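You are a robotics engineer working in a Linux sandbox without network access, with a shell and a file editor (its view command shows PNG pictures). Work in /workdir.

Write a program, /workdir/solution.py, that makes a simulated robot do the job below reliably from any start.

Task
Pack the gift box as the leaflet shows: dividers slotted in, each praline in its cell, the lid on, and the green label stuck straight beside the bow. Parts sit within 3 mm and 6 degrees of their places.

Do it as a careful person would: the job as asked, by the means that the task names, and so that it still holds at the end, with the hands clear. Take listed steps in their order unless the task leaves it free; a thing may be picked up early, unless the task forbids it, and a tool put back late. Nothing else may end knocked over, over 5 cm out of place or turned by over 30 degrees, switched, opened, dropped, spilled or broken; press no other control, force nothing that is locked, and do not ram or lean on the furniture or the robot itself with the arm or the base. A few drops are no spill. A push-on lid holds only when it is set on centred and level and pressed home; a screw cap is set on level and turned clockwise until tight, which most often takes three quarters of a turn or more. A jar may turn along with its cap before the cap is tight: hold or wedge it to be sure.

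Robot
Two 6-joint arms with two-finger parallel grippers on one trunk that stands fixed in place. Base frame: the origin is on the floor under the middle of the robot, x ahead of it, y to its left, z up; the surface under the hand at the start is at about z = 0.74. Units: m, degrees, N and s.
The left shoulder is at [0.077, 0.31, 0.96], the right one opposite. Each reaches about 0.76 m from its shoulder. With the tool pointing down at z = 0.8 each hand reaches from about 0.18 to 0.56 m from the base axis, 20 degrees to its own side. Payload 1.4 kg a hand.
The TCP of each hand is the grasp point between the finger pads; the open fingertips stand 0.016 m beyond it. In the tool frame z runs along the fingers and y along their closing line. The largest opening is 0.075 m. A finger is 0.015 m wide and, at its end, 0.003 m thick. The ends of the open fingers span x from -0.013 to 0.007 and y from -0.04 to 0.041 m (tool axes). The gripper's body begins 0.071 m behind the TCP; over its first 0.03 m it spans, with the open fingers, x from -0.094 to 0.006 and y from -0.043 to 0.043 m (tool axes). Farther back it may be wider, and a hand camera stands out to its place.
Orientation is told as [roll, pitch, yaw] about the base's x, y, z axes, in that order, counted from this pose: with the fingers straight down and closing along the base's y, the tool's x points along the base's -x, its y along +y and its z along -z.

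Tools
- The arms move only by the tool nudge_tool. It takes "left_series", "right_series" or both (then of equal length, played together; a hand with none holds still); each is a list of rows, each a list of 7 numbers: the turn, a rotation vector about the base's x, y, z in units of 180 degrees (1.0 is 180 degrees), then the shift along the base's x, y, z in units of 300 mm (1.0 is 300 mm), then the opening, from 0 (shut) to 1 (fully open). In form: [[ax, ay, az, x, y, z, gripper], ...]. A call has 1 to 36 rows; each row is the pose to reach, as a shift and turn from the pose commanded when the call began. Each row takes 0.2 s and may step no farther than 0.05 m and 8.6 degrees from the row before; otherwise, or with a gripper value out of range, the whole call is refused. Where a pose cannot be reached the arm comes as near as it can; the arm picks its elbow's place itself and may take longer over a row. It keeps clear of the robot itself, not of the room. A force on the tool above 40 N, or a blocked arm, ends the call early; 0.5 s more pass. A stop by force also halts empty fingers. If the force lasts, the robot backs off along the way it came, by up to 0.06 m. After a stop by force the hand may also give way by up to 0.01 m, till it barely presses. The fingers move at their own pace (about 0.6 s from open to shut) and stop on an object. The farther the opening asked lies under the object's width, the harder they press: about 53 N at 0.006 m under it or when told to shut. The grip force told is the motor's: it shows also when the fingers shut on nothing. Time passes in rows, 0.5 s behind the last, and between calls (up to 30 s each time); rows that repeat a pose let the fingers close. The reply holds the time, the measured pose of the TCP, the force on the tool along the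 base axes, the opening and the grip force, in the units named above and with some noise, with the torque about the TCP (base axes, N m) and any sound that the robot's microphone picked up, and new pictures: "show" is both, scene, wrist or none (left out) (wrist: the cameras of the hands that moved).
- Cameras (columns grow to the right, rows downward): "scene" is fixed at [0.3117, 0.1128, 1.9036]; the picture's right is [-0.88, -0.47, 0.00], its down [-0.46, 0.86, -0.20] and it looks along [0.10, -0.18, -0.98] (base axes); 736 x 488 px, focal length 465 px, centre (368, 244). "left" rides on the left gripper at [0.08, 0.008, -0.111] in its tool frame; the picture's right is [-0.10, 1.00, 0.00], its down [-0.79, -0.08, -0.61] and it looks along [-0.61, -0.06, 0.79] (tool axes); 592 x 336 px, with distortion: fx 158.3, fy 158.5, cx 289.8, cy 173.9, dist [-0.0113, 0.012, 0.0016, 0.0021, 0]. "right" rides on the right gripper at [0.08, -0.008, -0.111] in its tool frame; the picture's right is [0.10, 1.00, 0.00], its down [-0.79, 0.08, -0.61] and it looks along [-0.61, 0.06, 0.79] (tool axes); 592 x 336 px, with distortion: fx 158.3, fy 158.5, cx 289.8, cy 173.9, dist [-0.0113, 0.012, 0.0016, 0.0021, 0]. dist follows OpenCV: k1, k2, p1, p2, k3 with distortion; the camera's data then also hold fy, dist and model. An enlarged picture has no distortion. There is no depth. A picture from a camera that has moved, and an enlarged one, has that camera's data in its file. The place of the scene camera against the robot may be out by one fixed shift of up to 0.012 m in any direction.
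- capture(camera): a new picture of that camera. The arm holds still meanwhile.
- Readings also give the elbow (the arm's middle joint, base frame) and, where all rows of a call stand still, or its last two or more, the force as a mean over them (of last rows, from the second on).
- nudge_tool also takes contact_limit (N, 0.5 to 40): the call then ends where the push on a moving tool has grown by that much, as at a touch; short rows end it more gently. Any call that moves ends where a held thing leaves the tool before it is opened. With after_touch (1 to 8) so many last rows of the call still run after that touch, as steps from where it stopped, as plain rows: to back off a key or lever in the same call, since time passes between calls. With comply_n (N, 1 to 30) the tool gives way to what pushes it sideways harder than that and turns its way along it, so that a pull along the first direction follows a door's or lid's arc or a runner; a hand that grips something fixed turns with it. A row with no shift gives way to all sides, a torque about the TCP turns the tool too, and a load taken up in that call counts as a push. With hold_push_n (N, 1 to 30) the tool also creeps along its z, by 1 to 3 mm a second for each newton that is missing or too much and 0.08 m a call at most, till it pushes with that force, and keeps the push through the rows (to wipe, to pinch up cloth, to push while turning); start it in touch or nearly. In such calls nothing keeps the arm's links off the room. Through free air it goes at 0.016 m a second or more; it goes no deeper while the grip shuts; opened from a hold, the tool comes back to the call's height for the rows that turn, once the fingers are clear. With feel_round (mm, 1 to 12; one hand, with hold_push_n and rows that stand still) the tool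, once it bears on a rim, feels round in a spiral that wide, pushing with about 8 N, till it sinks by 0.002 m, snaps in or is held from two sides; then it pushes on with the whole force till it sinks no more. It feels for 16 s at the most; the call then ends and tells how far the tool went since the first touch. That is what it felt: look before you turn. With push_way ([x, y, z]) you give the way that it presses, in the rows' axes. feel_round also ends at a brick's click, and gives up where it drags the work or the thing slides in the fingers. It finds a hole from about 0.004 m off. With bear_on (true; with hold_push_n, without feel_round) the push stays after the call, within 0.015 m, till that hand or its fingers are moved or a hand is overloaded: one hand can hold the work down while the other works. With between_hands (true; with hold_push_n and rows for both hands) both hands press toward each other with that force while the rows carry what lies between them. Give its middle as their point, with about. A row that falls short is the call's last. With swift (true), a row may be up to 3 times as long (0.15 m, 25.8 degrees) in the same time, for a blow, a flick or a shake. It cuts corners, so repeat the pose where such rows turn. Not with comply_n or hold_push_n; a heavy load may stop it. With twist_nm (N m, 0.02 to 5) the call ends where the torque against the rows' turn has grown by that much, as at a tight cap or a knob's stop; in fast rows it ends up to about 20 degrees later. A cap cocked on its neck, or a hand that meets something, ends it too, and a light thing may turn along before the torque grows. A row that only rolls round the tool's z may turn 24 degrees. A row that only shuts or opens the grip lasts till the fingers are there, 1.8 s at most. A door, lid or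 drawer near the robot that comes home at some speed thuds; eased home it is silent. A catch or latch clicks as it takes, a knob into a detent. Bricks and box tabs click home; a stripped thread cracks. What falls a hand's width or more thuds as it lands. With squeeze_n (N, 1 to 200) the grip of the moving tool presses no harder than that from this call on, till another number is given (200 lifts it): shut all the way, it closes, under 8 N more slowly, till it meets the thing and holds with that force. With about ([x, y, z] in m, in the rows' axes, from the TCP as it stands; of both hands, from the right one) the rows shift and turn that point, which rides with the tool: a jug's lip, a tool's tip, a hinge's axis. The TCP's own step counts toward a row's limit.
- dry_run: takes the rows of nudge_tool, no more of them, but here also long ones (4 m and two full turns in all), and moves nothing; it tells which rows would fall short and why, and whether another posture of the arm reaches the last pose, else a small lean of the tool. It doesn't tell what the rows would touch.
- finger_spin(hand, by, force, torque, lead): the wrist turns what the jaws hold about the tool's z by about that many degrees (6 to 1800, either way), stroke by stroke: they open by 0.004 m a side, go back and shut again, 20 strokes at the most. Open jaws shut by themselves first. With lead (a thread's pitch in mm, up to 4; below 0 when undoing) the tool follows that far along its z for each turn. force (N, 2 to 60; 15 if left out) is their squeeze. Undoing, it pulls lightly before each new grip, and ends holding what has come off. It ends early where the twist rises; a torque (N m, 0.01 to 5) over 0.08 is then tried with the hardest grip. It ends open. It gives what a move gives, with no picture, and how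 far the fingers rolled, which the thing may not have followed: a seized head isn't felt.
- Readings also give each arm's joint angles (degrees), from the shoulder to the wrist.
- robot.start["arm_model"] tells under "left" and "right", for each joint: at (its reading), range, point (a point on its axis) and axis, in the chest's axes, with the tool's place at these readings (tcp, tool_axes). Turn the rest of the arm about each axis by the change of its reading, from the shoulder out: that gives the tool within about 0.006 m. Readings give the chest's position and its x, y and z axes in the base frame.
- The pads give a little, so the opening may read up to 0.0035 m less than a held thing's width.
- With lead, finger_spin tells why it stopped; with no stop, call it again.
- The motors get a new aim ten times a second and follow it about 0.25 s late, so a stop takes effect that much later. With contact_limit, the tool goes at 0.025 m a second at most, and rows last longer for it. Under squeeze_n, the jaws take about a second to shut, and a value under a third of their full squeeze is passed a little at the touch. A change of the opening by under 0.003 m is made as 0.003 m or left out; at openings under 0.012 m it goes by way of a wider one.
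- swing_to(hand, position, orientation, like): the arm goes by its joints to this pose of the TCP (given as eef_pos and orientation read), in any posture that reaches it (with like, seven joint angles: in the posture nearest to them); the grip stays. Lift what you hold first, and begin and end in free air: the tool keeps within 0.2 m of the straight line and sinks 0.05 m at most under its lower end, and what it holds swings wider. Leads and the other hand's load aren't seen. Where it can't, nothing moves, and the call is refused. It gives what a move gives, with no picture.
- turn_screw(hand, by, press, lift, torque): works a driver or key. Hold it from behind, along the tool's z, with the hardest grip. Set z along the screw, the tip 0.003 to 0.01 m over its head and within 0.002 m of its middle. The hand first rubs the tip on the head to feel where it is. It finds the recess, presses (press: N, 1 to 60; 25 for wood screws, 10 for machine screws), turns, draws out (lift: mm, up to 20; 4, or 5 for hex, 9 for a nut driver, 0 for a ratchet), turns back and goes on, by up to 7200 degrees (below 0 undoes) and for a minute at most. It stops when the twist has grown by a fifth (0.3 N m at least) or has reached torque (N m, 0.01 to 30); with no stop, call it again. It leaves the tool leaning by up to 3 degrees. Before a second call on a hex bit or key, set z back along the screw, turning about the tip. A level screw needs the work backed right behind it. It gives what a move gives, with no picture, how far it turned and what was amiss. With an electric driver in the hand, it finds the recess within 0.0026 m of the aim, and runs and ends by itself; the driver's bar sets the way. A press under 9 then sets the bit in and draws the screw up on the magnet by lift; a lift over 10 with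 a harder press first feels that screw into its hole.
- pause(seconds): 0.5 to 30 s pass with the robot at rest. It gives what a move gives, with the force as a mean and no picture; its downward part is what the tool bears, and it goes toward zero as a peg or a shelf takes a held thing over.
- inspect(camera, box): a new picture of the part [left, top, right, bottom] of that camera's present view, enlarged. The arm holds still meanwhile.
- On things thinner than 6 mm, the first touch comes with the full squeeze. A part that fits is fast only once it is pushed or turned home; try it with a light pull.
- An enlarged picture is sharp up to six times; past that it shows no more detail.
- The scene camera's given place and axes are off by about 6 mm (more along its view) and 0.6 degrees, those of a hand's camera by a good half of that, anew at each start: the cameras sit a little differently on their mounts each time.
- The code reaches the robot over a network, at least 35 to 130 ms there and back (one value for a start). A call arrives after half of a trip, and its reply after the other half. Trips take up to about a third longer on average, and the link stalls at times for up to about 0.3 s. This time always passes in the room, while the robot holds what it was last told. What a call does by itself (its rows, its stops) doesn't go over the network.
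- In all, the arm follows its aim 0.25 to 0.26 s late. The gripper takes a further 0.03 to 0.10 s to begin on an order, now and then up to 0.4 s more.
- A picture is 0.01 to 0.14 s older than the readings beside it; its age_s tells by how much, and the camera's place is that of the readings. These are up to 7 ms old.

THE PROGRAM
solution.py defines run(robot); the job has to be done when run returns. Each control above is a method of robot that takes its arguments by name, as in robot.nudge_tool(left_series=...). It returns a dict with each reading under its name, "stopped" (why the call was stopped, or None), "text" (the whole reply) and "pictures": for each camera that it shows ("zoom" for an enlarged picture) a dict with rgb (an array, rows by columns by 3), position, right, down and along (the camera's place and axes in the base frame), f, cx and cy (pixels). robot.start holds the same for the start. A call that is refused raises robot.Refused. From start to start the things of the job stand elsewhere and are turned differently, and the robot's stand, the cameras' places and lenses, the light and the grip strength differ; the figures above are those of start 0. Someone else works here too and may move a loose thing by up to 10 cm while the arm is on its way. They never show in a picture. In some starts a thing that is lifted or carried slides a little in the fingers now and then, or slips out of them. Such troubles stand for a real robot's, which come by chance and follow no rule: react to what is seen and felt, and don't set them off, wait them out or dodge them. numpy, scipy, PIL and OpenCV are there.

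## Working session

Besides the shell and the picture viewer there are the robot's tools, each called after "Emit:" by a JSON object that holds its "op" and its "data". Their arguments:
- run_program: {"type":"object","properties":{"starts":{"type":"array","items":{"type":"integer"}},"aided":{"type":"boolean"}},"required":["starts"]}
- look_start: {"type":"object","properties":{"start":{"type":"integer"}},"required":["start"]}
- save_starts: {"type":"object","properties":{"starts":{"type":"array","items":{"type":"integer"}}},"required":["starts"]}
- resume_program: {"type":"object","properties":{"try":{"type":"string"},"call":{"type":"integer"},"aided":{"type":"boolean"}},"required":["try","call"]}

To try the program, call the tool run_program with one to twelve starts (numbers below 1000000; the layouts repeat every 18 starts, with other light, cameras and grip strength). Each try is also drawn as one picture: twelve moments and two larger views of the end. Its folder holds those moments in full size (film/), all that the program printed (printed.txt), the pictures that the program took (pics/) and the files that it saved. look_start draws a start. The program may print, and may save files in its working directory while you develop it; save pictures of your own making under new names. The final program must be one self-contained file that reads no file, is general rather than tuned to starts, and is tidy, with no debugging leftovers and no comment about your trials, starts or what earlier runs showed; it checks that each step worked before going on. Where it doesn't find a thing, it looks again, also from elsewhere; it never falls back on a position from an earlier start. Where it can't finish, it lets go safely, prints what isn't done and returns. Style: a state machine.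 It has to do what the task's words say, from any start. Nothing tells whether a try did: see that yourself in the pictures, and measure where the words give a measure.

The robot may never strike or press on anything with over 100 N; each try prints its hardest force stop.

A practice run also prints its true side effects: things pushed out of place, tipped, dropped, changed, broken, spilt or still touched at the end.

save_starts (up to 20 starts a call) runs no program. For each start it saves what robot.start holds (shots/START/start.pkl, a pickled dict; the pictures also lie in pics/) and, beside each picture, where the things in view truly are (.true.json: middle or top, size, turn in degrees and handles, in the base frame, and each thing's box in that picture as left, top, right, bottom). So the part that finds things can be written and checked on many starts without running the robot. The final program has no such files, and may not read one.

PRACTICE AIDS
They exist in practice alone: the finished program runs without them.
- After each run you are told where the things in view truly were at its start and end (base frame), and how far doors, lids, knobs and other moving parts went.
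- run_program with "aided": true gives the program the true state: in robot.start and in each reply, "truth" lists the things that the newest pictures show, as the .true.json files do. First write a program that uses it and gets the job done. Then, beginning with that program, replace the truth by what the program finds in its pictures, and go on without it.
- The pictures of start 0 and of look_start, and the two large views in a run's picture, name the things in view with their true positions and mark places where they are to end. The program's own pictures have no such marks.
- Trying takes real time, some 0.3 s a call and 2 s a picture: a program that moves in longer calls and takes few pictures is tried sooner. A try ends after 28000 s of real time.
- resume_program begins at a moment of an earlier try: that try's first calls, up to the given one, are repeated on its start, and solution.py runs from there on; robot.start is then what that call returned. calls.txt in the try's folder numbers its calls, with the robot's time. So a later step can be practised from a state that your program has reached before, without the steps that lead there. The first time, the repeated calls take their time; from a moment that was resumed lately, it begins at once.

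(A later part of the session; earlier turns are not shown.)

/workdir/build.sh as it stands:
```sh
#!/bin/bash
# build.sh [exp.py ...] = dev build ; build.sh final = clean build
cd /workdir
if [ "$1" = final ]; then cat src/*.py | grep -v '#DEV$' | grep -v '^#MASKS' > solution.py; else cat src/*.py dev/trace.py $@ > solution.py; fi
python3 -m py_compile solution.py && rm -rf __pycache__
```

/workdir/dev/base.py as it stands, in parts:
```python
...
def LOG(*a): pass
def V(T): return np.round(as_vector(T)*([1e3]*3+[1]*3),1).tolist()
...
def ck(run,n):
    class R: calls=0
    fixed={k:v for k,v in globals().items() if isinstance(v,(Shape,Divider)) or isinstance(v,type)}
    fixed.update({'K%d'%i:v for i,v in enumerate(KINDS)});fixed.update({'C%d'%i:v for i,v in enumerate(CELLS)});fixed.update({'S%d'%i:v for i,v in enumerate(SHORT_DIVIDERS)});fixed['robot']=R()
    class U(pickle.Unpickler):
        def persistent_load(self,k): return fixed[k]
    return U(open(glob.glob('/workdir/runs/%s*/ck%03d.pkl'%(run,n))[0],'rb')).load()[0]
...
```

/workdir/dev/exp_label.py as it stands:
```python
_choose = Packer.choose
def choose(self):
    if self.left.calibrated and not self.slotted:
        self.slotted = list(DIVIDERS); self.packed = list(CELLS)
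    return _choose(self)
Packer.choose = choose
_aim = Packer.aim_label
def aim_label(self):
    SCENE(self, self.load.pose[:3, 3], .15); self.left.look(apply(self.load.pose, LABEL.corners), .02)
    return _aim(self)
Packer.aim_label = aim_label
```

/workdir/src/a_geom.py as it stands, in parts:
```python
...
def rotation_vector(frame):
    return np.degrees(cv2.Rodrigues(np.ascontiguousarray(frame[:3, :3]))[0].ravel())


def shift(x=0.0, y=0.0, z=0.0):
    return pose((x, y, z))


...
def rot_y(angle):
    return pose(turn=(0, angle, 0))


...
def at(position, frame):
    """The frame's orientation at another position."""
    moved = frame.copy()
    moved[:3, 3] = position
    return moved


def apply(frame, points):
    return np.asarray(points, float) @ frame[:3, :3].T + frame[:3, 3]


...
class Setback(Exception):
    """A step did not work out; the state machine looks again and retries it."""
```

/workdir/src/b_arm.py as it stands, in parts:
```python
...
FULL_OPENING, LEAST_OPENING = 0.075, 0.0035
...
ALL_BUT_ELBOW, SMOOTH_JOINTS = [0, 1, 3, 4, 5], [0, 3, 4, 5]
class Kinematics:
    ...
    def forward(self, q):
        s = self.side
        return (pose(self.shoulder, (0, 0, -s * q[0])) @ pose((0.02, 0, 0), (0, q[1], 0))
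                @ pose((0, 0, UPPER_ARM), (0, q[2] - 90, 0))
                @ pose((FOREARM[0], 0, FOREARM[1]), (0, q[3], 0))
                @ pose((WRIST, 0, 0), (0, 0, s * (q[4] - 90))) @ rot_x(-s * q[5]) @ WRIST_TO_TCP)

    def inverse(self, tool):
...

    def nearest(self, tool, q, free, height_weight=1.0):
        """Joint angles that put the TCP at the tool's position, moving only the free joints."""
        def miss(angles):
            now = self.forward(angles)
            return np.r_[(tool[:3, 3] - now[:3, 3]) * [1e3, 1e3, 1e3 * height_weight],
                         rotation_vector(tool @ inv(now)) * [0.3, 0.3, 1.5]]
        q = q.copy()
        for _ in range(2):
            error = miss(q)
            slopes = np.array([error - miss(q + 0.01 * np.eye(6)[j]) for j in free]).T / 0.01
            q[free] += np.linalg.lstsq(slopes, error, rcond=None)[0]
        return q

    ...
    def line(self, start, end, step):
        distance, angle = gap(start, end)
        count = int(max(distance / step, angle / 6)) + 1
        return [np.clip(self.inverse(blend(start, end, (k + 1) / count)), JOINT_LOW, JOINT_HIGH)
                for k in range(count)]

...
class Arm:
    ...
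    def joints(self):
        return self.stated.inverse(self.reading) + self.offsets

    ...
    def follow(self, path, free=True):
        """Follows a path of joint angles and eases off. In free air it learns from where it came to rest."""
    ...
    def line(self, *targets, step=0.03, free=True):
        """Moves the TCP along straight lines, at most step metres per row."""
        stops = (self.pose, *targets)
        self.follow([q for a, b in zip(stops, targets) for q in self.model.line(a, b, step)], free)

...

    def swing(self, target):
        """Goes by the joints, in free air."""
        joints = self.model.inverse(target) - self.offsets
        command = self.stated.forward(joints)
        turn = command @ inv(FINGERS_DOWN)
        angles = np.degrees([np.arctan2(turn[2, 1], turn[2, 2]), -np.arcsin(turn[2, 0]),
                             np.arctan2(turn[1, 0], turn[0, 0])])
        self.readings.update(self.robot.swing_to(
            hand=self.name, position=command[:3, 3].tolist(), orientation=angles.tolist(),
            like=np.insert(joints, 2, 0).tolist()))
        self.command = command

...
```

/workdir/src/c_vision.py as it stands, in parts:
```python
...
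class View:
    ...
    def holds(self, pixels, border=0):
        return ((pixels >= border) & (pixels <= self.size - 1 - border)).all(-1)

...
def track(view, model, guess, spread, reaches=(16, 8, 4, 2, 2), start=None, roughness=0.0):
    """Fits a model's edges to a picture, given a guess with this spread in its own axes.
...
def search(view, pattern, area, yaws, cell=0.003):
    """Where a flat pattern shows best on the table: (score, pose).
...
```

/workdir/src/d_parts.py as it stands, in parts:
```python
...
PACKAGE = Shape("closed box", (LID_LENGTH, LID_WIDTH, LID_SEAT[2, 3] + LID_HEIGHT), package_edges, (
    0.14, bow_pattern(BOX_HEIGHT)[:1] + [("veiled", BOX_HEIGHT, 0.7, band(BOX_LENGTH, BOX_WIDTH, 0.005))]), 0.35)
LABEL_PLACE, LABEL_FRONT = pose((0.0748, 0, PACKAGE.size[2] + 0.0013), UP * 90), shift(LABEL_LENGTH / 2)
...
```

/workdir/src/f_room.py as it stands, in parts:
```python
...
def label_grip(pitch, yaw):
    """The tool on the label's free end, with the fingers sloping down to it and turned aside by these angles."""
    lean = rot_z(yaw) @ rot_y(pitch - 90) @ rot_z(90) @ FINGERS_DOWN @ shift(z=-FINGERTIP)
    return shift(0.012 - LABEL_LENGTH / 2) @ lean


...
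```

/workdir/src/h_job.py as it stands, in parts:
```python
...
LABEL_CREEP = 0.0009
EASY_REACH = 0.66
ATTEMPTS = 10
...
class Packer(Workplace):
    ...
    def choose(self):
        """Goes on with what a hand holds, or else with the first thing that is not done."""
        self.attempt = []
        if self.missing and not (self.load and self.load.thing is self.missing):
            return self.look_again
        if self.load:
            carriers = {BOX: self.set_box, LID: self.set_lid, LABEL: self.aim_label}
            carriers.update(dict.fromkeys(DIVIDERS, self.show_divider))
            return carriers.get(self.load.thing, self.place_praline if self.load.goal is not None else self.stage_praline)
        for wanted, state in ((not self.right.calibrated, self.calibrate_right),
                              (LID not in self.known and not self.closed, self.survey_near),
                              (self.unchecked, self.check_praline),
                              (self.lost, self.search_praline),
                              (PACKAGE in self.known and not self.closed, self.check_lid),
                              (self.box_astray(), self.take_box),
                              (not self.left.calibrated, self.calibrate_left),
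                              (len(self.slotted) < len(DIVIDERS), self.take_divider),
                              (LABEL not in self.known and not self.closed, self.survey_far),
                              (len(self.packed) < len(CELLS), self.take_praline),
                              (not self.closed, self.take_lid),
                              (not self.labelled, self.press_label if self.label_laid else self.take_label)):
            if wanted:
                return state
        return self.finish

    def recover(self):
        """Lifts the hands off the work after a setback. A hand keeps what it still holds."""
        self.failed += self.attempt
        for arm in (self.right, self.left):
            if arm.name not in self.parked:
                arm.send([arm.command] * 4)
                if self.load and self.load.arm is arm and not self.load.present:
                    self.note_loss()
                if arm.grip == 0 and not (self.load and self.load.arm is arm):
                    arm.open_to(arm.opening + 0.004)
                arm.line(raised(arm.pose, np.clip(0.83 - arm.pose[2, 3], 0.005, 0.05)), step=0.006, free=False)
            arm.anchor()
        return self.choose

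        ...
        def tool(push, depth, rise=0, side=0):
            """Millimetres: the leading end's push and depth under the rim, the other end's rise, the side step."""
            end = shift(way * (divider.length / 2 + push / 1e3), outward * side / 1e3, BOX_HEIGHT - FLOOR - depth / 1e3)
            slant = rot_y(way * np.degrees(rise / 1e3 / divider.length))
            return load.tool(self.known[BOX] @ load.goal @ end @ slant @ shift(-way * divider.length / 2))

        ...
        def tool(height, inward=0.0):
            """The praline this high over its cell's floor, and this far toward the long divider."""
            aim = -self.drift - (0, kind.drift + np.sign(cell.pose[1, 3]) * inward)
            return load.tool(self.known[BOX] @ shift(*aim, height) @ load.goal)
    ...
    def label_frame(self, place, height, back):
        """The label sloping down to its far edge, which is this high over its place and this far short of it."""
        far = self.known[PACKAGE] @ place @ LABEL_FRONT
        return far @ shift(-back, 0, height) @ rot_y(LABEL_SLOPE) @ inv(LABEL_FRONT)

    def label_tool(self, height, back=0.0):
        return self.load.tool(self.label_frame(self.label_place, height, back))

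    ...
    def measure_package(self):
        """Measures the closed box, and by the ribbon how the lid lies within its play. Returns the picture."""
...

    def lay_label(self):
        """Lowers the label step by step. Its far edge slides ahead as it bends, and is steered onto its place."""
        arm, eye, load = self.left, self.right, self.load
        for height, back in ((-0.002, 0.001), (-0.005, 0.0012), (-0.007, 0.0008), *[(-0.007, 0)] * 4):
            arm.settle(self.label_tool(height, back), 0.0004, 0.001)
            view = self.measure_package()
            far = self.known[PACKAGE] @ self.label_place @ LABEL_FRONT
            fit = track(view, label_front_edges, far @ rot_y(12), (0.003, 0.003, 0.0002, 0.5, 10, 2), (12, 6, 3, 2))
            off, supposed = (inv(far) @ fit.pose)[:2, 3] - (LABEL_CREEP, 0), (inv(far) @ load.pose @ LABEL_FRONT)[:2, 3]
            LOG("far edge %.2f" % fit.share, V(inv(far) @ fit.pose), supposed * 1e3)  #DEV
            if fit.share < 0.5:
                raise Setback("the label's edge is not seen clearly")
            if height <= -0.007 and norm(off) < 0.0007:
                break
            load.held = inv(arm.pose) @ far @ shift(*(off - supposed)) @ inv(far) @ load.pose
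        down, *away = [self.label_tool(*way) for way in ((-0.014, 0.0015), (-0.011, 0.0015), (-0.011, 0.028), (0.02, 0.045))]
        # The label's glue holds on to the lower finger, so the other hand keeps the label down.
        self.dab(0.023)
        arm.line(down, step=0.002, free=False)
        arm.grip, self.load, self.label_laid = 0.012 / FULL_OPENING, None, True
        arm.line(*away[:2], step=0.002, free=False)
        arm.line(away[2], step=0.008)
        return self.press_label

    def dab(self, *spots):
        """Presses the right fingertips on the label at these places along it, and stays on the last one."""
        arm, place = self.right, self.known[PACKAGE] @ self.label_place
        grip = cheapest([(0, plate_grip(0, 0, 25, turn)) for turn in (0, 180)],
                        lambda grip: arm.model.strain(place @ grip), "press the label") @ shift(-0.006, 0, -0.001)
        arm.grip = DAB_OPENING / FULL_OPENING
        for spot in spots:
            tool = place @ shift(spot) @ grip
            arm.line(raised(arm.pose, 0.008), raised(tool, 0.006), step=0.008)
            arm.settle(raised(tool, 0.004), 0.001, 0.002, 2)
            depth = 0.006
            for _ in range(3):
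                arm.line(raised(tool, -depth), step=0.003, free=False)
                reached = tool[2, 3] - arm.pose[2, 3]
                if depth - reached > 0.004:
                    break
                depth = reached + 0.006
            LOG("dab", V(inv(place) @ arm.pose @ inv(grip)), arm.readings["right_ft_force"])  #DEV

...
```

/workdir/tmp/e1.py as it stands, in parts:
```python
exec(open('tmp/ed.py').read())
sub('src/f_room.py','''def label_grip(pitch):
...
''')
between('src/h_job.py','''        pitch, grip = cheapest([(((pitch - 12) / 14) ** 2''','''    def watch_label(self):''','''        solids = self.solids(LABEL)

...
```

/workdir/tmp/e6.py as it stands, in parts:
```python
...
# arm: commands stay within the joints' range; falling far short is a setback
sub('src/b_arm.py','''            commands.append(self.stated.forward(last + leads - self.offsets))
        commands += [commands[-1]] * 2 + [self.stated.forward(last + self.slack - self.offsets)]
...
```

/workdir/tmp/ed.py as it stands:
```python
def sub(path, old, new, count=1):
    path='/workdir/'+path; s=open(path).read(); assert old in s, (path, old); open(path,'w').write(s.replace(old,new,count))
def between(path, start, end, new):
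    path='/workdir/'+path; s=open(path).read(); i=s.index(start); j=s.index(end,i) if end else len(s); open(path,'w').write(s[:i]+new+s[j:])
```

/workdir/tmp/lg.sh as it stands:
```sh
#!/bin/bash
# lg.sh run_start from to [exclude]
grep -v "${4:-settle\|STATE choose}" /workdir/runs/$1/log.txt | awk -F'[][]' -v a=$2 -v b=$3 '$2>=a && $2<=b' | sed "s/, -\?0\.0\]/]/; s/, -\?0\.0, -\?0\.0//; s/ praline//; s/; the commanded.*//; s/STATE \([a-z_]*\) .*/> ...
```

```bash
cd /workdir; W=150 tmp/lg.sh 042_start255 119 137 "ribbon" | head -50; echo; W=150 tmp/lg.sh 042_start309 119 175 "ribbon" | head -90
```

```text
[119] label in hand 0.91 [-0.6, 0.5, -0.3, -0.0, -0.2, 0.1]
[119] off [-0.2, 0.5, 3.9, 0.9, 24.8, 0.3]
[119] >lay_label
[119]   settle [ 0.42  0.59 -5.75] [ 0.6   0.7  -0.13]
[120]   settle [ 0.11 -0.24 -1.68] [ 0.62  1.06 -0.21]
[121]   settle [-0.31 -0.8  -1.  ] [ 0.24  1.21 -0.16]
[122]   settle [ 0.72 -0.91 -0.11] [ 0.32  1.15 -0.07]
[123]   settle [-0.53 -0.04 -0.29] [ 0.63  1.42 -0.19]
[124] measure closed box 0.61 [362.9, -161.6, 740.3, 0.6, -0.7, 150.2]
[124] far edge 1.00 [0.0, 1.0, 0.1, 0.3, 25.4, 0.7] [-1.38  1.44]
[124]   settle [ 0.15  0.35 -3.29] [ 0.67  1.38 -0.17]
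[125]   settle [ 0.78 -0.64 -0.25] [-0.15 -0.25 -0.2 ]
[126]   settle [-0.74 -0.17  0.05] [0.56 0.71 0.02]
[127]   settle [ 0.78 -1.15 -0.66] [-0.09 -0.18 -0.09]
[128]   settle [-0.52 -0.23  0.74] [ 0.02  0.48 -0.05]
[129] measure closed box 0.61 [362.8, -161.4, 740.5, 0.6, -0.7, 150.2]
[129] far edge 1.00 [-0.2, 1.5, 0.1, 0.2, 16.2, 0.3] [-1.79  0.75]
[129]   settle [-1.25  0.45 -1.06] [0.02 0.48 0.  ]
[130]   settle [ 3.12 -2.81  4.8 ] [-1.06 -1.34 -0.02]
[131]   settle [ 2.8  -2.69  4.6 ] [-0.94 -1.18 -0.02]
[132]   settle [ 1.66 -2.15  1.1 ] [-0.64 -0.76 -0.34]
[133]   settle [ 0.6  -0.63 -0.38] [ 0.    0.13 -0.24]
[134]   settle [ 0.17 -0.87  0.31] [-0.04  0.4  -0.1 ]
[135]   settle [ 0.29 -0.76  0.01] [-0.02  0.26 -0.12]
[136] measure closed box 0.58 [367.1, -162.4, 740.6, 0.3, -0.2, 150.5]
[136] far edge 0.46 [1.0, 0.0, -0.2, 0.0, 12.0, 0.2] [ 0.58 -5.58]
[136] SETBACK the label's edge is not seen clearly
[136] >recover

[119]   settle [0.33 0.19 1.51] [-0.44 -1.16  0.07]
[120] measure closed box 0.62 [365.3, -161.8, 740.0, 0.5, -0.4, 149.9]
[121] label in hand 0.89 [0.0, -0.3, 0.2, -0.2, -0.4, 0.2]
[121] off [0.7, -1.1, 2.1, -1.4, 24.4, -0.1]
[121]   settle [ 0.82 -0.05  1.6 ] [-0.14 -1.45 -0.22]
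[122]   settle [0.93 0.07 2.58] [-0.14 -0.95 -0.18]
[123]   settle [ 1.23 -1.21  2.76] [-0.25 -0.76  0.07]
[124]   settle [-0.36 -0.48  0.56] [-0.23 -0.41  0.1 ]
[125] measure closed box 0.64 [365.2, -161.8, 740.1, 0.4, -0.3, 149.8]
[126] label in hand 0.90 [0.1, 0.2, -0.0, -0.2, -0.6]
[126] off [-0.4, -0.0, 2.6, -0.7, 24.4, -0.2]
[126] >lay_label
[126]   settle [-0.11  0.52 -3.99] [ 0.13 -0.88 -0.  ]
[127]   settle [ 0.12 -0.58  0.58] [-0.37 -0.88 -0.05]
[128]   settle [-0.82  0.04  0.49] [-0.13 -0.56  0.06]
[129]   settle [-1.09  0.24 -0.8 ] [-0.37 -0.88 -0.05]
[130]   settle [-1.85  1.38 -4.49] [-0.25 -0.72  0.05]
[131]   settle [ 0.71 -0.91  1.89] [-0.81 -1.81  0.13]
[132]   settle [-3.16  2.03 -6.96] [ 0.16 -0.66  0.13]
[133]   settle [-0.87  0.8  -1.97] [-0.35 -1.53  0.11]
[135] measure closed box 0.62 [365.0, -161.8, 740.1, 0.5, -0.3, 149.9]
[135] far edge 1.00 [-1.6, -0.8, 0.4, 0.0, 23.8, -1.2] [-1.22 -0.44]
[135]   settle [-0.98 -1.1  -5.38] [-0.72 -1.83  0.14]
[136]   settle [-1.71  0.51  2.58] [ 0.39  0.35 -0.04]
[137]   settle [-1.21 -0.01 -1.03] [ 0.02  0.01 -0.13]
[138]   settle [-0.37 -0.13 -1.03] [-0.16 -0.23 -0.14]
[139] measure closed box 0.62 [365.0, -161.8, 740.1, 0.5, -0.3, 149.9]
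[139] far edge 1.00 [0.1, 1.1, 0.0, 0.2, 21.0, 0.1] [-1.47  0.24]
[139]   settle [-1.02  0.55 -3.09] [-0.16 -0.26 -0.14]
[140]   settle [-1.95  1.09 -3.09] [ 0.01 -0.02 -0.14]
[141]   settle [-1.79  0.67 -1.58] [ 0.11 -0.22 -0.16]
[142]   settle [ 0.51 -1.48  4.98] [-0.23 -0.35  0.09]
[143]   settle [ 0.15 -0.43 -0.21] [-0.23 -0.35  0.08]
[144] measure closed box 0.62 [364.8, -161.7, 740.4, 0.4, -0.1, 149.9]
[144] far edge 1.00 [1.2, -1.8, -0.2, 0.0, 9.1] [ 0.02 -1.66]
[144]   settle [ 1.51 -0.38 -0.05] [-0.41 -0.35  0.08]
[145]   settle [ 0.3  -0.57 -0.44] [-0.35 -0.27 -0.02]
[146]   settle [ 0.19 -0.56 -0.54] [-0.29 -0.19 -0.01]
[147]   settle [ 0.19 -0.46 -0.54] [-0.29 -0.19 -0.02]
[148] measure closed box 0.64 [365.3, -161.5, 740.3, 0.5, -0.3, 150.0]
[148] far edge 1.00 [1.2, -1.9, -0.2, 0.1, 9.9, 0.1] [-0.2  -1.09]
[148]   settle [ 1.64 -0.57 -0.45] [-0.11 -0.16  0.11]
[149]   settle [ 1.33 -0.46 -0.45] [-0.05 -0.07  0.11]
[150]   settle [0.5  0.5  1.06] [-0.04 -0.06 -0.22]
[151]   settle [ 1.73 -0.98  1.03] [-0.19 -0.09  0.01]
[152]   settle [ 0.58 -0.14 -0.05] [-0.01  0.15  0.01]
[153] measure closed box 0.64 [366.3, -162.0, 740.3, 0.4, -0.1, 150.2]
[153] far edge 1.00 [1.2, -2.0, -0.2, 0.0, 9.2] [-0.02 -1.88]
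[153]   settle [ 1.7  -0.44 -0.3 ] [-0.2   0.1   0.26]
[154]   settle [ 0.47  0.52 -0.58] [-0.26  0.03 -0.07]
[155]   settle [ 0.39  0.33 -0.78] [-0.18 -0.03 -0.08]
[156]   settle [ 0.58  0.52 -0.78] [-0.12  0.05  0.03]
[157]   settle [-0.66  0.43 -2.37] [0.17 0.44 0.26]
[158]   settle [-0.32  0.42 -0.47] [0.19 0.3  0.24]
[159] measure closed box 0.65 [369.2, -161.3, 740.2, 0.5, -0.4, 150.1]
[159] far edge 0.99 [3.6, -1.7, -0.7, 0.2, 20.3, 0.2] [ 2.1  -1.77]
[159]   settle [ 2.79  1.4  -0.27] [0.42 0.32 0.17]
[160]   settle [-1.95  0.5   0.92] [ 0.84  1.25 -0.32]
[161]   settle [-1.28  0.24 -1.45] [0.19 0.34 0.12]
[162]   settle [-0.69 -0.82 -1.26] [-0.28 -0.3  -0.09]
[163]   settle [-0.1  -0.32 -1.66] [-0.28 -0.3   0.01]
[164] measure closed box 0.66 [369.1, -161.3, 740.1, 0.5, -0.3, 150.1]
[164] far edge 1.00 [-0.5, 0.9, 0.1, 0.2, 16.6, 0.2] [-0.4  -0.19]
[165]   settle [ 0.49  0.82 -1.1 ] [ 0.16 -0.19  0.14]
[167] dab [22.2, -0.1, -3.6, -0.1, 0.3] [-3.0, -0.9, 9.4]
[170] >press_label
[171]   settle [-0.07  0.29 -0.92] [ 0.01  0.18 -0.03]
[173] dab [7.6, 0.7, -3.8, 0.1, 0.1, -0.1] [-3.0, -1.9, 8.3]
[174]   settle [-0.66  0.33 -2.36] [0.03 0.04 0.12]
[175]   settle [-0.64  0.86  0.18] [ 0.11 -0.21  0.14]
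```

```bash
cd /workdir; for d in runs/04[012]_start* runs/039_start*; do s=${d##*start}; echo "$(basename $d) L$((s%18)) $(grep -m1 '\] label 0' $d/log.txt | sed 's/.*\] //' | cut -c1-12) $(grep -m1 'label in hand' $d/log.txt | cut -d' ' -f5-)"; done; python - <<'E'
import re,glob,numpy as np
for f in sorted(glob.glob('/workdir/runs/03[6-9]_start*/log.txt')+glob.glob('/workdir/runs/04*_start*/log.txt')):
    t=open(f).read()
    if '>lay_label' not in t: continue
    seg=t[t.index('>lay_label'):]; seg=seg[:seg.index(' dab')] if ' dab' in seg else seg[:3000]
    mx=0;first=True;far=[]
    for l in seg.split('\n'):
        if 'settle' in l:
            v=np.array(re.search(r'settle \[([^\]]*)\]',l).group(1).split(),float)
            if not first: mx=max(mx,np.linalg.norm(v))
            first=False
        elif 'far edge' in l: first=True; far.append(re.search(r'\[([^\]]*)\]',l[6:]).group(1).split(',')[:5])
        elif 'measure' in l: first=True
    print(f.split('/')[3],'%.1f'%mx,' | '.join(','.join((x[0],x[1],x[-1])).replace(' ','') for x in far))
E
```

```text
040_start129 L3 [-29.5, -0.0 0.90 [1.3, 3.2, -1.0, -0.8, 2.1, -0.2]
040_start132 L6 [-32.6, -0.0 0.91 [-7.2, -3.5, -3.8, 0.7, 1.4, 1.3]
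040_start147 L3 [-29.5, -0.0 0.00 [-0.0, 0.0, 0.0, 0.0, 0.0, 0.0]
041_start128 L2 28 0.90 [-5.1, -0.4, 0.6, 0.5, 0.8, 1.0]
041_start141 L15 28 0.90 [0.4, 1.5, -0.4, 0.6, 1.8, 1.3]
041_start165 L3 44 0.90 [4.7, 0.8, 0.8, -0.3, 1.7, -0.1]
041_start183 L3 40 0.00 [0.0, 0.0, -0.0, 0.0, 0.0, 0.0]
041_start201 L3 40 
041_start219 L3 44 
042_start146 L2 26 -5 0.91 [-1.8, 0.2, 1.9, 0.5, 1.1, 0.3]
042_start159 L15 26 0 0.91 [-0.4, -1.2, -0.5, 0.4, 1.4, 0.9]
042_start237 L3 34 -10 0.89 [1.4, 6.4, -0.4, 0.6, 1.7, -0.3]
042_start255 L3 32 -10 0.90 [5.3, 0.3, -0.3, -0.3, 1.6, -1.8]
042_start273 L3 36 -5 0.90 [1.9, 2.6, 0.2, 0.1, 1.6, -1.0]
042_start291 L3 32 -10 0.90 [4.6, 3.2, 0.5, 0.5, 1.5, -1.2]
042_start309 L3 34 -10 0.90 [4.0, 0.1, 0.6, 0.2, 1.7, -1.9]
042_start327 L3 34 -10 0.90 [3.5, 7.2, 0.5, 0.8, 1.3, -0.6]
039_start108 L0 [-33.0, -0.0 0.90 [4.6, 5.8, 1.3, 0.6, 1.1, 0.3]
039_start110 L2 [-32.1, -0.0 0.90 [-0.9, 2.2, 0.3, 0.6, 1.3, 1.7]
039_start111 L3  
039_start112 L4 [-33.0, -0.0 0.91 [0.5, -0.6, 0.6, 0.6, 1.0, 1.2]
039_start113 L5 [-33.0, -0.0 0.91 [-1.8, 7.6, -0.9, 0.8, 0.6, 1.0]
039_start114 L6 [-32.1, -0.0 0.90 [-7.5, -1.0, -5.5, 0.9, 1.6, 1.3]
039_start118 L10  
039_start119 L11 [-32.1, -0.0 0.89 [-1.2, 5.2, -3.0, 0.8, 1.3, 0.6]
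039_start121 L13 [-33.7, -0.0 0.92 [5.1, -0.5, -2.3, 0.8, 1.2, -0.3]
039_start122 L14 [-33.0, -0.0 0.91 [0.9, -2.0, 0.1, 0.4, 0.9, 1.2]
039_start123 L15 [-32.1, -0.0 0.91 [-1.3, 1.1, -1.3, 0.2, 1.8, 1.3]
039_start124 L16 [-33.0, -0.0 0.91 [0.8, 1.5, -0.8, -0.6, 1.1, 0.9]
```

```bash
cd /workdir; cat > tmp/t26.py <<'E'
import re,glob,sys,numpy as np
for f in sorted(sum([glob.glob('/workdir/runs/%s_start*/log.txt'%p) for p in sys.argv[1:]],[])):
    t=open(f).read()
    if 'far edge' not in t: continue
    seg=t[t.rfind('label in hand',0,t.index('far edge')):]; seg=seg[:seg.index(' dab')] if ' dab' in seg else seg[:3000]
    mx=0;first=True;far=[]
    for l in seg.split('\n'):
        if 'settle' in l:
            v=np.array(re.search(r'settle \[([^\]]*)\]',l).group(1).split(),float)
            if not first: mx=max(mx,np.linalg.norm(v))
            first=False
        elif 'far edge' in l: first=True; far.append(re.search(r'\[([^\]]*)\]',l[6:]).group(1).split(',')[:5])
        elif 'measure' in l: first=True
    print(f.split('/')[3],'%.1f'%mx,' | '.join(','.join((x[0],x[1],x[-1])).replace(' ','') for x in far))
E
python tmp/t26.py 039 040 041 042
```

```text
039_start108 3.5 0.6,0.2,20.6 | -0.7,-0.5,16.9 | -0.8,0.7,15.8 | -0.3,2.1,16.1 | -0.1,0.7,13.3
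039_start110 4.8 -0.7,0.1,19.3 | -0.4,-0.5,16.3 | -0.3,0.4,12.5
039_start112 2.9 -0.7,0.5,20.2 | 0.0,0.6,16.4 | -0.0,0.1,14.7
039_start113 4.1 -0.5,-0.4,23.5 | -0.0,0.7,16.4 | -0.2,0.2,14.6
039_start114 6.0 0.4,-0.6,25.4 | 0.2,0.6,17.4 | 0.2,-0.1,16.4
039_start119 3.9 0.1,-1.0,19.2 | -1.1,0.3,14.0 | -0.6,-1.0,11.4 | 0.3,-1.1,8.7 | -0.0,0.3,11.4
039_start121 4.8 -0.1,-1.9,18.1 | 0.1,-0.5,13.2 | -0.5,-0.9,11.4 | -0.5,1.0,13.9 | -0.7,0.8,8.0 | -1.2,0.4,10.7 | -0.2,-0.2,9.5
039_start122 2.2 0.8,-0.3,18.6 | -0.3,0.3,15.1 | -0.5,0.3,13.9
039_start123 6.8 0.1,0.2,17.7 | -1.7,1.2,13.8 | -0.7,0.4,12.0 | -0.6,0.7,10.9 | 0.1,-0.5,13.6
039_start124 2.6 -0.3,1.2,24.3 | 1.1,0.3,16.5 | -0.2,0.1,15.8
040_start129 2.3 0.1,-0.3,18.4 | 1.1,-0.2,15.4 | 1.6,-0.7,13.2 | 0.5,0.7,12.8 | 0.9,-0.1,12.8
040_start132 3.3 0.1,0.7,19.2 | 0.4,-0.8,16.9 | 1.1,-0.2,14.0
040_start147 2.9 0.5,0.0,22.3 | -0.6,1.2,19.1 | 0.4,0.2,14.6
041_start128 4.6 0.4,-0.1,23.6 | 0.8,-0.7,19.4 | -0.7,1.0,14.1 | 0.7,-0.4,15.6
041_start141 2.3 0.7,-0.1,22.9 | 0.4,0.4,19.2 | 1.1,-0.6,15.6
041_start165 3.4 0.3,-0.7,17.4 | 0.7,0.4,17.1 | 1.3,-0.1,11.1
042_start146 1.9 -0.1,0.3,21.1 | 0.8,0.3,16.8 | 0.9,0.1,16.5
042_start159 3.6 0.4,0.2,20.5 | 0.8,-1.3,17.6 | 1.0,-0.4,16.0
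042_start237 6.0 -1.2,0.4,21.8 | -0.1,0.3,18.5 | 1.5,-0.7,10.7 | 1.1,-0.3,13.0
042_start255 6.4 0.0,1.0,25.4 | -0.2,1.5,16.2 | 1.0,0.0,12.0
042_start273 2.8 -0.4,0.4,20.5 | -0.4,0.5,19.2 | 0.2,-0.4,15.2 | 0.3,-0.1,15.1
042_start291 3.1 -0.2,0.0,21.1 | 0.8,0.2,18.8 | 0.7,0.6,17.3
042_start309 7.9 -1.6,-0.8,23.8 | 0.1,1.1,21.0 | 1.2,-1.8,9.1 | 1.2,-1.9,9.9 | 1.2,-2.0,9.2 | 3.6,-1.7,20.3 | -0.5,0.9,16.6
042_start327 2.8 -0.6,-0.5,23.4 | 0.4,0.2,20.3 | 0.9,0.4,16.1
```

```bash
cd /workdir; cat > tmp/e2.py <<'E'
exec(open('tmp/ed.py').read())
sub('src/b_arm.py','''    def nearest(self, tool, q, free, height_weight=1.0):
        """Joint angles that put the TCP at the tool's position, moving only the free joints."""
        def miss(angles):
            now = self.forward(angles)
            return np.r_[(tool[:3, 3] - now[:3, 3]) * [1e3, 1e3, 1e3 * height_weight],
''','''    def nearest(self, tool, q, free, height_weight=1.0, tip=(0, 0, 0)):
        """Joint angles that put a point of the tool where this pose has it, moving only the free joints."""
        def miss(angles):
            now = self.forward(angles)
            return np.r_[(apply(tool, tip) - apply(now, tip)) * [1e3, 1e3, 1e3 * height_weight],
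''')
sub('src/b_arm.py','''    def swing(self, target):''','''    def ease(self, target, tip):
        """Brings a point of the tool to its place with no risk of a jump. The tool may tilt a little."""
        for tolerance in (0.0004, 0.0004, 0.0005, 0.0006, 0.0008, 0.001):
            LOG("  ease", (apply(target, tip) - apply(self.pose, tip)) * 1e3, rotation_vector(target @ inv(self.pose)))  #DEV
            if norm((apply(target, tip) - apply(self.pose, tip)) * (1, 1, 0.5)) < tolerance:
                break
            self.follow([self.model.nearest(target, self.joints, SMOOTH_JOINTS, tip=tip)])

    def swing(self, target):''')
between('src/h_job.py','''    def lay_label(self):''','''    def dab(self, *spots):''','''    def lay_label(self):
        """Lowers the label step by step. Its far edge slides ahead as it bends, and is steered onto its place."""
        arm, load = self.left, self.load
        for height, back, tolerance in LABEL_STEPS:
            arm.ease(self.label_tool(height, back), (load.held @ LABEL_FRONT)[:3, 3])
            view = self.measure_package()
            far = self.known[PACKAGE] @ self.label_place @ LABEL_FRONT
            fit = track(view, label_front_edges, far @ rot_y(12), (0.003, 0.003, 0.0002, 0.5, 10, 2), (20, 12, 6, 3, 2))
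            off, supposed = (inv(far) @ fit.pose)[:2, 3] - (LABEL_CREEP, 0), (inv(far) @ load.pose @ LABEL_FRONT)[:2, 3]
            LOG("far edge %.2f" % fit.share, V(inv(far) @ fit.pose), supposed * 1e3)  #DEV
            if fit.share < 0.5:
                raise Setback("the label's edge is not seen clearly")
            if norm(off) < tolerance:
                break
            load.held = inv(arm.pose) @ far @ shift(*(off - supposed)) @ inv(far) @ load.pose
            self.label_laid = True
        return self.leave_label

    def leave_label(self):
        """The label's glue holds on to the lower finger, so the other hand keeps the label down as it leaves."""
        arm = self.left
        down, *away = [self.label_tool(*way) for way in LABEL_RELEASE]
        self.dab(0.023)
        arm.line(down, step=0.002, free=False)
        arm.grip, self.load = 0.012 / FULL_OPENING, None
        arm.line(*away[:2], step=0.002, free=False)
        arm.line(away[2], step=0.008)
        return self.press_label

''')
sub('src/h_job.py','''EASY_REACH =''','''# The height of the label's far edge if it did not bend, how far short of its place, and the error to stop at.
LABEL_STEPS = ((-0.002, 0.001, 0), (-0.005, 0.0012, 0), (-0.008, 0.0008, 0.0007),
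               (-0.008, 0, 0.0007), (-0.008, 0, 0.001), (-0.008, 0, 0.0015), (-0.008, 0, 0.002))
LABEL_RELEASE = ((-0.014, 0.0015), (-0.011, 0.0015), (-0.011, 0.028), (0.02, 0.045))
EASY_REACH =''')
sub('src/h_job.py','LABEL: self.aim_label}','LABEL: self.leave_label if self.label_laid else self.aim_label}')
sub('src/h_job.py','''        """Lifts the hands off the work after a setback. A hand keeps what it still holds."""
        self.failed += self.attempt
        for arm in (self.right, self.left):
            if arm.name not in self.parked:
''','''        """Lifts the hands off the work after a setback, but for one that would tear at the lid by the label."""
        self.failed += self.attempt
        for arm in (self.right, self.left):
            if arm.name not in self.parked and not (self.label_laid and self.load and self.load.arm is arm):
''')
E
python tmp/e2.py; cat > tmp/t27.py <<'E'
exec(open('/workdir/dev/base.py').read())
d='039_start111'; job=ck(d,683); job=job[0] if isinstance(job,tuple) else job
arm=job.left
for yaw in (0,-10,10):
    held=inv(label_grip(0,yaw)); tip=(held@LABEL_FRONT)[:3,3]
    t0=job.label_frame(LABEL_PLACE,.003,0)@label_grip(0,yaw); q=arm.model.inverse(t0); print(yaw,q.round())
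    for sh in (shift(z=-.011),shift(.002),shift(y=.002)):
        t=sh@t0; q2=arm.model.nearest(t,q,SMOOTH_JOINTS,tip=tip); n=arm.model.forward(q2)
        print((q2-q).round(2),((apply(n,tip)-apply(t,tip))*1e3).round(2),V(inv(t@held)@n@held))
E
./build.sh dev/exp_label.py; python tmp/t27.py
```

```text
0 [37. 60. 81. 27. 26. 14.]
[ 0.67  0.    0.    0.01  3.06 -0.06] [0.   0.   0.07] [0.0, -0.1, 1.6, 0.3, 3.0, 0.2]
[-0.15  0.    0.   -0.36 -0.05 -0.23] [-0.02  0.01 -0.  ] [0.0, -0.2, -0.0, 0.5, -0.1, 0.3]
[-0.2   0.    0.    0.62 -0.07 -0.47] [ 0.01 -0.   -0.  ] [-0.0, 0.1, -0.0, -0.2, -0.0, -0.1]
-10 [38. 75. 50. 64. 25. -5.]
[ 0.64  0.    0.   -1.27  3.05  2.16] [ 0.05 -0.02  0.09] [0.0, 0.2, 1.8, -0.2, 3.2, -0.2]
[-0.17  0.    0.   -0.3  -0.14 -0.33] [-0.02  0.01 -0.01] [0.0, -0.2, -0.1, 0.5, -0.2, 0.3]
[-0.16  0.    0.    0.59  0.12 -0.4 ] [ 0.01 -0.    0.  ] [-0.0, 0.1, 0.1, -0.2, 0.1, -0.1]
10 [ 37.  52. 100.  -4.  30.  32.]
[ 0.69  0.    0.    0.96  2.8  -1.64] [-0.03  0.02  0.07] [0.0, -0.2, 1.5, 0.7, 2.8, 0.4]
[-0.13  0.    0.   -0.36  0.03 -0.25] [-0.02  0.01  0.01] [-0.0, -0.2, 0.0, 0.5, 0.0, 0.3]
[-0.24  0.    0.    0.56 -0.24 -0.32] [ 0.01 -0.   -0.  ] [0.0, 0.1, -0.0, -0.3, -0.1, -0.1]
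```

```bash
cd /workdir; sed -i 's/(-0.008, 0.0008, 0.0007)/(-0.009, 0.0008, 0.0007)/; s/(-0.008, 0, 0.0007), (-0.008, 0, 0.001), (-0.008, 0, 0.0015), (-0.008, 0, 0.002)/(-0.009, 0, 0.0007), (-0.009, 0, 0.001), (-0.009, 0, 0.0015), (-0.009, 0, 0.002)/; s/(-0.005, 0.0012, 0)/(-0.006, 0.0012, 0)/' src/h_job.py; grep -n -A1 "^LABEL_STEPS" src/h_job.py; ./build.sh dev/exp_label.py
```

```text
13:LABEL_STEPS = ((-0.002, 0.001, 0), (-0.006, 0.0012, 0), (-0.009, 0.0008, 0.0007),
14-               (-0.009, 0, 0.0007), (-0.009, 0, 0.001), (-0.009, 0, 0.0015), (-0.009, 0, 0.002))
```

Emit:
{"op": "run_program", "data": {"starts": [345,363,381,399,139,144]}}

```text
start 345: the program ran to its end; ended at 1599 s after 723 calls; force stops 0; side effects: none; picture: runs/043_start345/film.png
truly, at the start (base frame, m): praline box middle [0.392, -0.178, 0.756], turned -106.0 degrees; long divider middle [0.469, -0.505, 0.752], turned -114.0 degrees; short divider middle [0.433, -0.38, 0.752], turned -24.0 degrees; short divider middle [0.413, -0.425, 0.752], turned -24.0 degrees; short divider middle [0.393, -0.471, 0.752], turned -24.0 degrees; short divider middle [0.373, -0.517, 0.752], turned -24.0 degrees; short divider middle [0.352, -0.563, 0.752], turned -24.0 degrees; dark dome praline middle [0.488, 0.115, 0.756], turned 54.0 degrees; dark dome praline middle [0.478, 0.056, 0.756], turned -87.0 degrees; white nut praline middle [0.602, 0.215, 0.754], turned -90.0 degrees; white nut praline middle [0.665, 0.145, 0.749], turned -52.0 degrees; square milk praline middle [0.488, 0.216, 0.755], turned -90.0 degrees; square milk praline middle [0.488, 0.159, 0.755], turned -90.0 degrees; pink fluted praline middle [0.545, 0.102, 0.756], turned -90.0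 degrees; pink fluted praline middle [0.57, 0.031, 0.756], turned -173.0 degrees; green pistachio praline middle [0.64, 0.085, 0.753], turned 68.0 degrees
truly, at the end (base frame, m): praline box middle [0.367, -0.159, 0.756], turned 149.0 degrees; long divider middle [0.469, -0.505, 0.752], turned -114.0 degrees; short divider middle [0.433, -0.38, 0.752], turned -24.0 degrees; short divider middle [0.413, -0.425, 0.752], turned -24.0 degrees; short divider middle [0.393, -0.471, 0.752], turned -24.0 degrees; short divider middle [0.373, -0.517, 0.752], turned -24.0 degrees; short divider middle [0.352, -0.563, 0.752], turned -24.0 degrees; dark dome praline middle [0.439, -0.225, 0.756], turned 39.0 degrees; dark dome praline middle [0.294, -0.093, 0.755], turned -107.0 degrees; white nut praline middle [0.405, -0.205, 0.754], turned -120.0 degrees; white nut praline middle [0.326, -0.113, 0.754], turned -84.0 degrees; square milk praline middle [0.36, -0.134, 0.755], turned 149.0 degrees; square milk praline middle [0.374, -0.187, 0.755], turned 149.0 degrees; pink fluted praline middle [0.34, -0.165, 0.755], turned -105.0 degrees; pink fluted praline middle [0.394, -0.151, 0.756], turned 174.0 degrees; green pistachio praline middle [0.306, -0.146, 0.755], turned 29.0 degrees
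The gift box is packed.

start 363: the program ran to its end; ended at 403 s after 172 calls; force stops 0; side effects: none; picture: runs/043_start363/film.png
truly, at the start (base frame, m): praline box middle [0.392, -0.178, 0.756], turned -106.0 degrees; long divider middle [0.469, -0.505, 0.752], turned -114.0 degrees; short divider middle [0.433, -0.38, 0.752], turned -24.0 degrees; short divider middle [0.413, -0.425, 0.752], turned -24.0 degrees; short divider middle [0.393, -0.471, 0.752], turned -24.0 degrees; short divider middle [0.373, -0.517, 0.752], turned -24.0 degrees; short divider middle [0.352, -0.563, 0.752], turned -24.0 degrees; dark dome praline middle [0.488, 0.115, 0.756], turned 54.0 degrees; dark dome praline middle [0.478, 0.056, 0.756], turned -87.0 degrees; white nut praline middle [0.602, 0.215, 0.754], turned -90.0 degrees; white nut praline middle [0.665, 0.145, 0.749], turned -52.0 degrees; square milk praline middle [0.488, 0.216, 0.755], turned -90.0 degrees; square milk praline middle [0.488, 0.159, 0.755], turned -90.0 degrees; pink fluted praline middle [0.545, 0.102, 0.756], turned -90.0 degrees; pink fluted praline middle [0.57, 0.031, 0.756], turned -173.0 degrees; green pistachio praline middle [0.64, 0.085, 0.753], turned 68.0 degrees
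truly, at the end (base frame, m): praline box middle [0.364, -0.159, 0.756], turned 150.0 degrees; long divider middle [0.469, -0.505, 0.752], turned -114.0 degrees; short divider middle [0.433, -0.38, 0.752], turned -24.0 degrees; short divider middle [0.413, -0.425, 0.752], turned -24.0 degrees; short divider middle [0.393, -0.471, 0.752], turned -24.0 degrees; short divider middle [0.373, -0.517, 0.752], turned -24.0 degrees; short divider middle [0.352, -0.563, 0.752], turned -24.0 degrees; dark dome praline middle [0.488, 0.115, 0.756], turned 54.0 degrees; dark dome praline middle [0.478, 0.056, 0.756], turned -87.0 degrees; white nut praline middle [0.602, 0.215, 0.754], turned -90.0 degrees; white nut praline middle [0.665, 0.145, 0.749], turned -52.0 degrees; square milk praline middle [0.488, 0.216, 0.755], turned -90.0 degrees; square milk praline middle [0.488, 0.159, 0.755], turned -90.0 degrees; pink fluted praline middle [0.545, 0.102, 0.756], turned -90.0 degrees; pink fluted praline middle [0.57, 0.031, 0.756], turned -173.0 degrees; green pistachio praline middle [0.64, 0.085, 0.753], turned 68.0 degrees
The gift box is packed.

start 381: the program ran to its end; ended at 389 s after 163 calls; force stops 0; side effects: none; picture: runs/043_start381/film.png
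truly, at the start (base frame, m): praline box middle [0.392, -0.178, 0.756], turned -106.0 degrees; long divider middle [0.469, -0.505, 0.752], turned -114.0 degrees; short divider middle [0.433, -0.38, 0.752], turned -24.0 degrees; short divider middle [0.413, -0.425, 0.752], turned -24.0 degrees; short divider middle [0.393, -0.471, 0.752], turned -24.0 degrees; short divider middle [0.373, -0.517, 0.752], turned -24.0 degrees; short divider middle [0.352, -0.563, 0.752], turned -24.0 degrees; dark dome praline middle [0.488, 0.115, 0.756], turned 54.0 degrees; dark dome praline middle [0.478, 0.056, 0.756], turned -87.0 degrees; white nut praline middle [0.602, 0.215, 0.754], turned -90.0 degrees; white nut praline middle [0.665, 0.145, 0.749], turned -52.0 degrees; square milk praline middle [0.488, 0.216, 0.755], turned -90.0 degrees; square milk praline middle [0.488, 0.159, 0.755], turned -90.0 degrees; pink fluted praline middle [0.545, 0.102, 0.756], turned -90.0 degrees; pink fluted praline middle [0.57, 0.031, 0.756], turned -173.0 degrees; green pistachio praline middle [0.64, 0.085, 0.753], turned 68.0 degrees
truly, at the end (base frame, m): praline box middle [0.366, -0.159, 0.756], turned 150.0 degrees; long divider middle [0.469, -0.505, 0.752], turned -114.0 degrees; short divider middle [0.433, -0.38, 0.752], turned -24.0 degrees; short divider middle [0.413, -0.425, 0.752], turned -24.0 degrees; short divider middle [0.393, -0.471, 0.752], turned -24.0 degrees; short divider middle [0.373, -0.517, 0.752], turned -24.0 degrees; short divider middle [0.352, -0.563, 0.752], turned -24.0 degrees; dark dome praline middle [0.488, 0.115, 0.756], turned 54.0 degrees; dark dome praline middle [0.478, 0.056, 0.756], turned -87.0 degrees; white nut praline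 middle [0.602, 0.215, 0.754], turned -90.0 degrees; white nut praline middle [0.665, 0.145, 0.749], turned -52.0 degrees; square milk praline middle [0.488, 0.216, 0.755], turned -90.0 degrees; square milk praline middle [0.488, 0.159, 0.755], turned -90.0 degrees; pink fluted praline middle [0.545, 0.102, 0.756], turned -90.0 degrees; pink fluted praline middle [0.57, 0.031, 0.756], turned -173.0 degrees; green pistachio praline middle [0.64, 0.085, 0.753], turned 68.0 degrees
The gift box is packed.

start 399: the program ran to its end; ended at 393 s after 168 calls; force stops 0; side effects: none; picture: runs/043_start399/film.png
truly, at the start (base frame, m): praline box middle [0.392, -0.178, 0.756], turned -106.0 degrees; long divider middle [0.469, -0.505, 0.752], turned -114.0 degrees; short divider middle [0.433, -0.38, 0.752], turned -24.0 degrees; short divider middle [0.413, -0.425, 0.752], turned -24.0 degrees; short divider middle [0.393, -0.471, 0.752], turned -24.0 degrees; short divider middle [0.373, -0.517, 0.752], turned -24.0 degrees; short divider middle [0.352, -0.563, 0.752], turned -24.0 degrees; dark dome praline middle [0.488, 0.115, 0.756], turned 54.0 degrees; dark dome praline middle [0.478, 0.056, 0.756], turned -87.0 degrees; white nut praline middle [0.602, 0.215, 0.754], turned -90.0 degrees; white nut praline middle [0.665, 0.145, 0.749], turned -52.0 degrees; square milk praline middle [0.488, 0.216, 0.755], turned -90.0 degrees; square milk praline middle [0.488, 0.159, 0.755], turned -90.0 degrees; pink fluted praline middle [0.545, 0.102, 0.756], turned -90.0 degrees; pink fluted praline middle [0.57, 0.031, 0.756], turned -173.0 degrees; green pistachio praline middle [0.64, 0.085, 0.753], turned 68.0 degrees
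truly, at the end (base frame, m): praline box middle [0.367, -0.158, 0.756], turned 149.0 degrees; long divider middle [0.469, -0.505, 0.752], turned -114.0 degrees; short divider middle [0.433, -0.38, 0.752], turned -24.0 degrees; short divider middle [0.413, -0.425, 0.752], turned -24.0 degrees; short divider middle [0.393, -0.471, 0.752], turned -24.0 degrees; short divider middle [0.373, -0.517, 0.752], turned -24.0 degrees; short divider middle [0.352, -0.563, 0.752], turned -24.0 degrees; dark dome praline middle [0.488, 0.115, 0.756], turned 54.0 degrees; dark dome praline middle [0.478, 0.056, 0.756], turned -87.0 degrees; white nut praline middle [0.602, 0.215, 0.754], turned -90.0 degrees; white nut praline middle [0.665, 0.145, 0.749], turned -52.0 degrees; square milk praline middle [0.488, 0.216, 0.755], turned -90.0 degrees; square milk praline middle [0.488, 0.159, 0.755], turned -90.0 degrees; pink fluted praline middle [0.545, 0.102, 0.756], turned -90.0 degrees; pink fluted praline middle [0.57, 0.031, 0.756], turned -173.0 degrees; green pistachio praline middle [0.64, 0.085, 0.753], turned 68.0 degrees
The gift box is packed.

start 139: the program ran to its end; ended at 401 s after 164 calls; force stops 0; side effects: none; picture: runs/043_start139/film.png
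truly, at the start (base frame, m): praline box middle [0.435, -0.001, 0.756], turned -26.0 degrees; long divider middle [0.616, -0.327, 0.752], turned -94.0 degrees; short divider middle [0.539, -0.222, 0.752], turned -4.0 degrees; short divider middle [0.536, -0.272, 0.752], turned -4.0 degrees; short divider middle [0.533, -0.321, 0.752], turned -4.0 degrees; short divider middle [0.53, -0.371, 0.752], turned -4.0 degrees; short divider middle [0.527, -0.421, 0.752], turned -4.0 degrees; dark dome praline middle [0.421, 0.243, 0.751], turned 61.0 degrees; dark dome praline middle [0.393, 0.15, 0.751], turned 163.0 degrees; white nut praline middle [0.685, 0.385, 0.749], turned 125.0 degrees; white nut praline middle [0.668, 0.291, 0.749], turned 8.0 degrees; square milk praline middle [0.354, 0.475, 0.75], turned -49.0 degrees; square milk praline middle [0.488, 0.308, 0.755], turned -90.0 degrees; pink fluted praline middle [0.545, 0.251, 0.756], turned -90.0 degrees; pink fluted praline middle [0.545, 0.194, 0.756], turned -90.0 degrees; green pistachio praline middle [0.602, 0.252, 0.755], turned -90.0 degrees
truly, at the end (base frame, m): praline box middle [0.344, -0.146, 0.756], turned -11.0 degrees; long divider middle [0.616, -0.327, 0.752], turned -94.0 degrees; short divider middle [0.539, -0.222, 0.752], turned -4.0 degrees; short divider middle [0.536, -0.272, 0.752], turned -4.0 degrees; short divider middle [0.533, -0.321, 0.752], turned -4.0 degrees; short divider middle [0.53, -0.371, 0.752], turned -4.0 degrees; short divider middle [0.527, -0.421, 0.752], turned -4.0 degrees; dark dome praline middle [0.421, 0.243, 0.751], turned 61.0 degrees; dark dome praline middle [0.393, 0.15, 0.751], turned 163.0 degrees; white nut praline middle [0.685,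 0.385, 0.749], turned 125.0 degrees; white nut praline middle [0.668, 0.291, 0.749], turned 8.0 degrees; square milk praline middle [0.354, 0.475, 0.75], turned -49.0 degrees; pink fluted praline middle [0.545, 0.251, 0.756], turned -90.0 degrees; pink fluted praline middle [0.545, 0.194, 0.756], turned -90.0 degrees; green pistachio praline middle [0.602, 0.252, 0.755], turned -90.0 degrees; green pistachio praline middle [0.709, 0.132, 0.75], turned 30.0 degrees
The gift box is packed.

start 144: the program ran to its end; ended at 687 s after 327 calls; force stops 1, the hardest at 40 N; side effects: none; picture: runs/043_start144/film.png
truly, at the start (base frame, m): praline box middle [0.352, -0.109, 0.756], turned -53.0 degrees; long divider middle [0.544, -0.491, 0.752], turned -93.0 degrees; short divider middle [0.467, -0.386, 0.752], turned -3.0 degrees; short divider middle [0.464, -0.436, 0.752], turned -3.0 degrees; short divider middle [0.461, -0.486, 0.752], turned -3.0 degrees; short divider middle [0.458, -0.536, 0.752], turned -3.0 degrees; short divider middle [0.455, -0.586, 0.752], turned -3.0 degrees; dark dome praline middle [0.376, 0.103, 0.751], turned 37.0 degrees; dark dome praline middle [0.525, 0.045, 0.756], turned -93.0 degrees; white nut praline middle [0.628, 0.233, 0.754], turned 90.0 degrees; white nut praline middle [0.66, 0.162, 0.754], turned 39.0 degrees; square milk praline middle [0.435, 0.242, 0.75], turned 81.0 degrees; square milk praline middle [0.324, 0.145, 0.75], turned -130.0 degrees; pink fluted praline middle [0.582, 0.065, 0.756], turned 94.0 degrees; pink fluted praline middle [0.529, -0.089, 0.752], turned -64.0 degrees; green pistachio praline middle [0.642, 0.096, 0.755], turned -93.0 degrees
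truly, at the end (base frame, m): praline box middle [0.392, -0.129, 0.756], turned -54.0 degrees; long divider middle [0.544, -0.491, 0.752], turned -93.0 degrees; short divider middle [0.467, -0.386, 0.752], turned -3.0 degrees; short divider middle [0.464, -0.436, 0.752], turned -3.0 degrees; short divider middle [0.461, -0.486, 0.752], turned -3.0 degrees; short divider middle [0.458, -0.536, 0.752], turned -3.0 degrees; short divider middle [0.455, -0.586, 0.752], turned -3.0 degrees; dark dome praline middle [0.376, 0.103, 0.751], turned 37.0 degrees; dark dome praline middle [0.525, 0.045, 0.756], turned -93.0 degrees; white nut praline middle [0.628, 0.233, 0.754], turned 90.0 degrees; white nut praline middle [0.66, 0.162, 0.754], turned 39.0 degrees; square milk praline middle [0.435, 0.242, 0.75], turned 81.0 degrees; square milk praline middle [0.324, 0.145, 0.75], turned -130.0 degrees; pink fluted praline middle [0.582, 0.065, 0.756], turned 94.0 degrees; pink fluted praline middle [0.53, -0.088, 0.752], turned -63.0 degrees; green pistachio praline middle [0.642, 0.096, 0.755], turned -93.0 degrees
Giving up: the lid does not sit right
Not done: stick the label on
```

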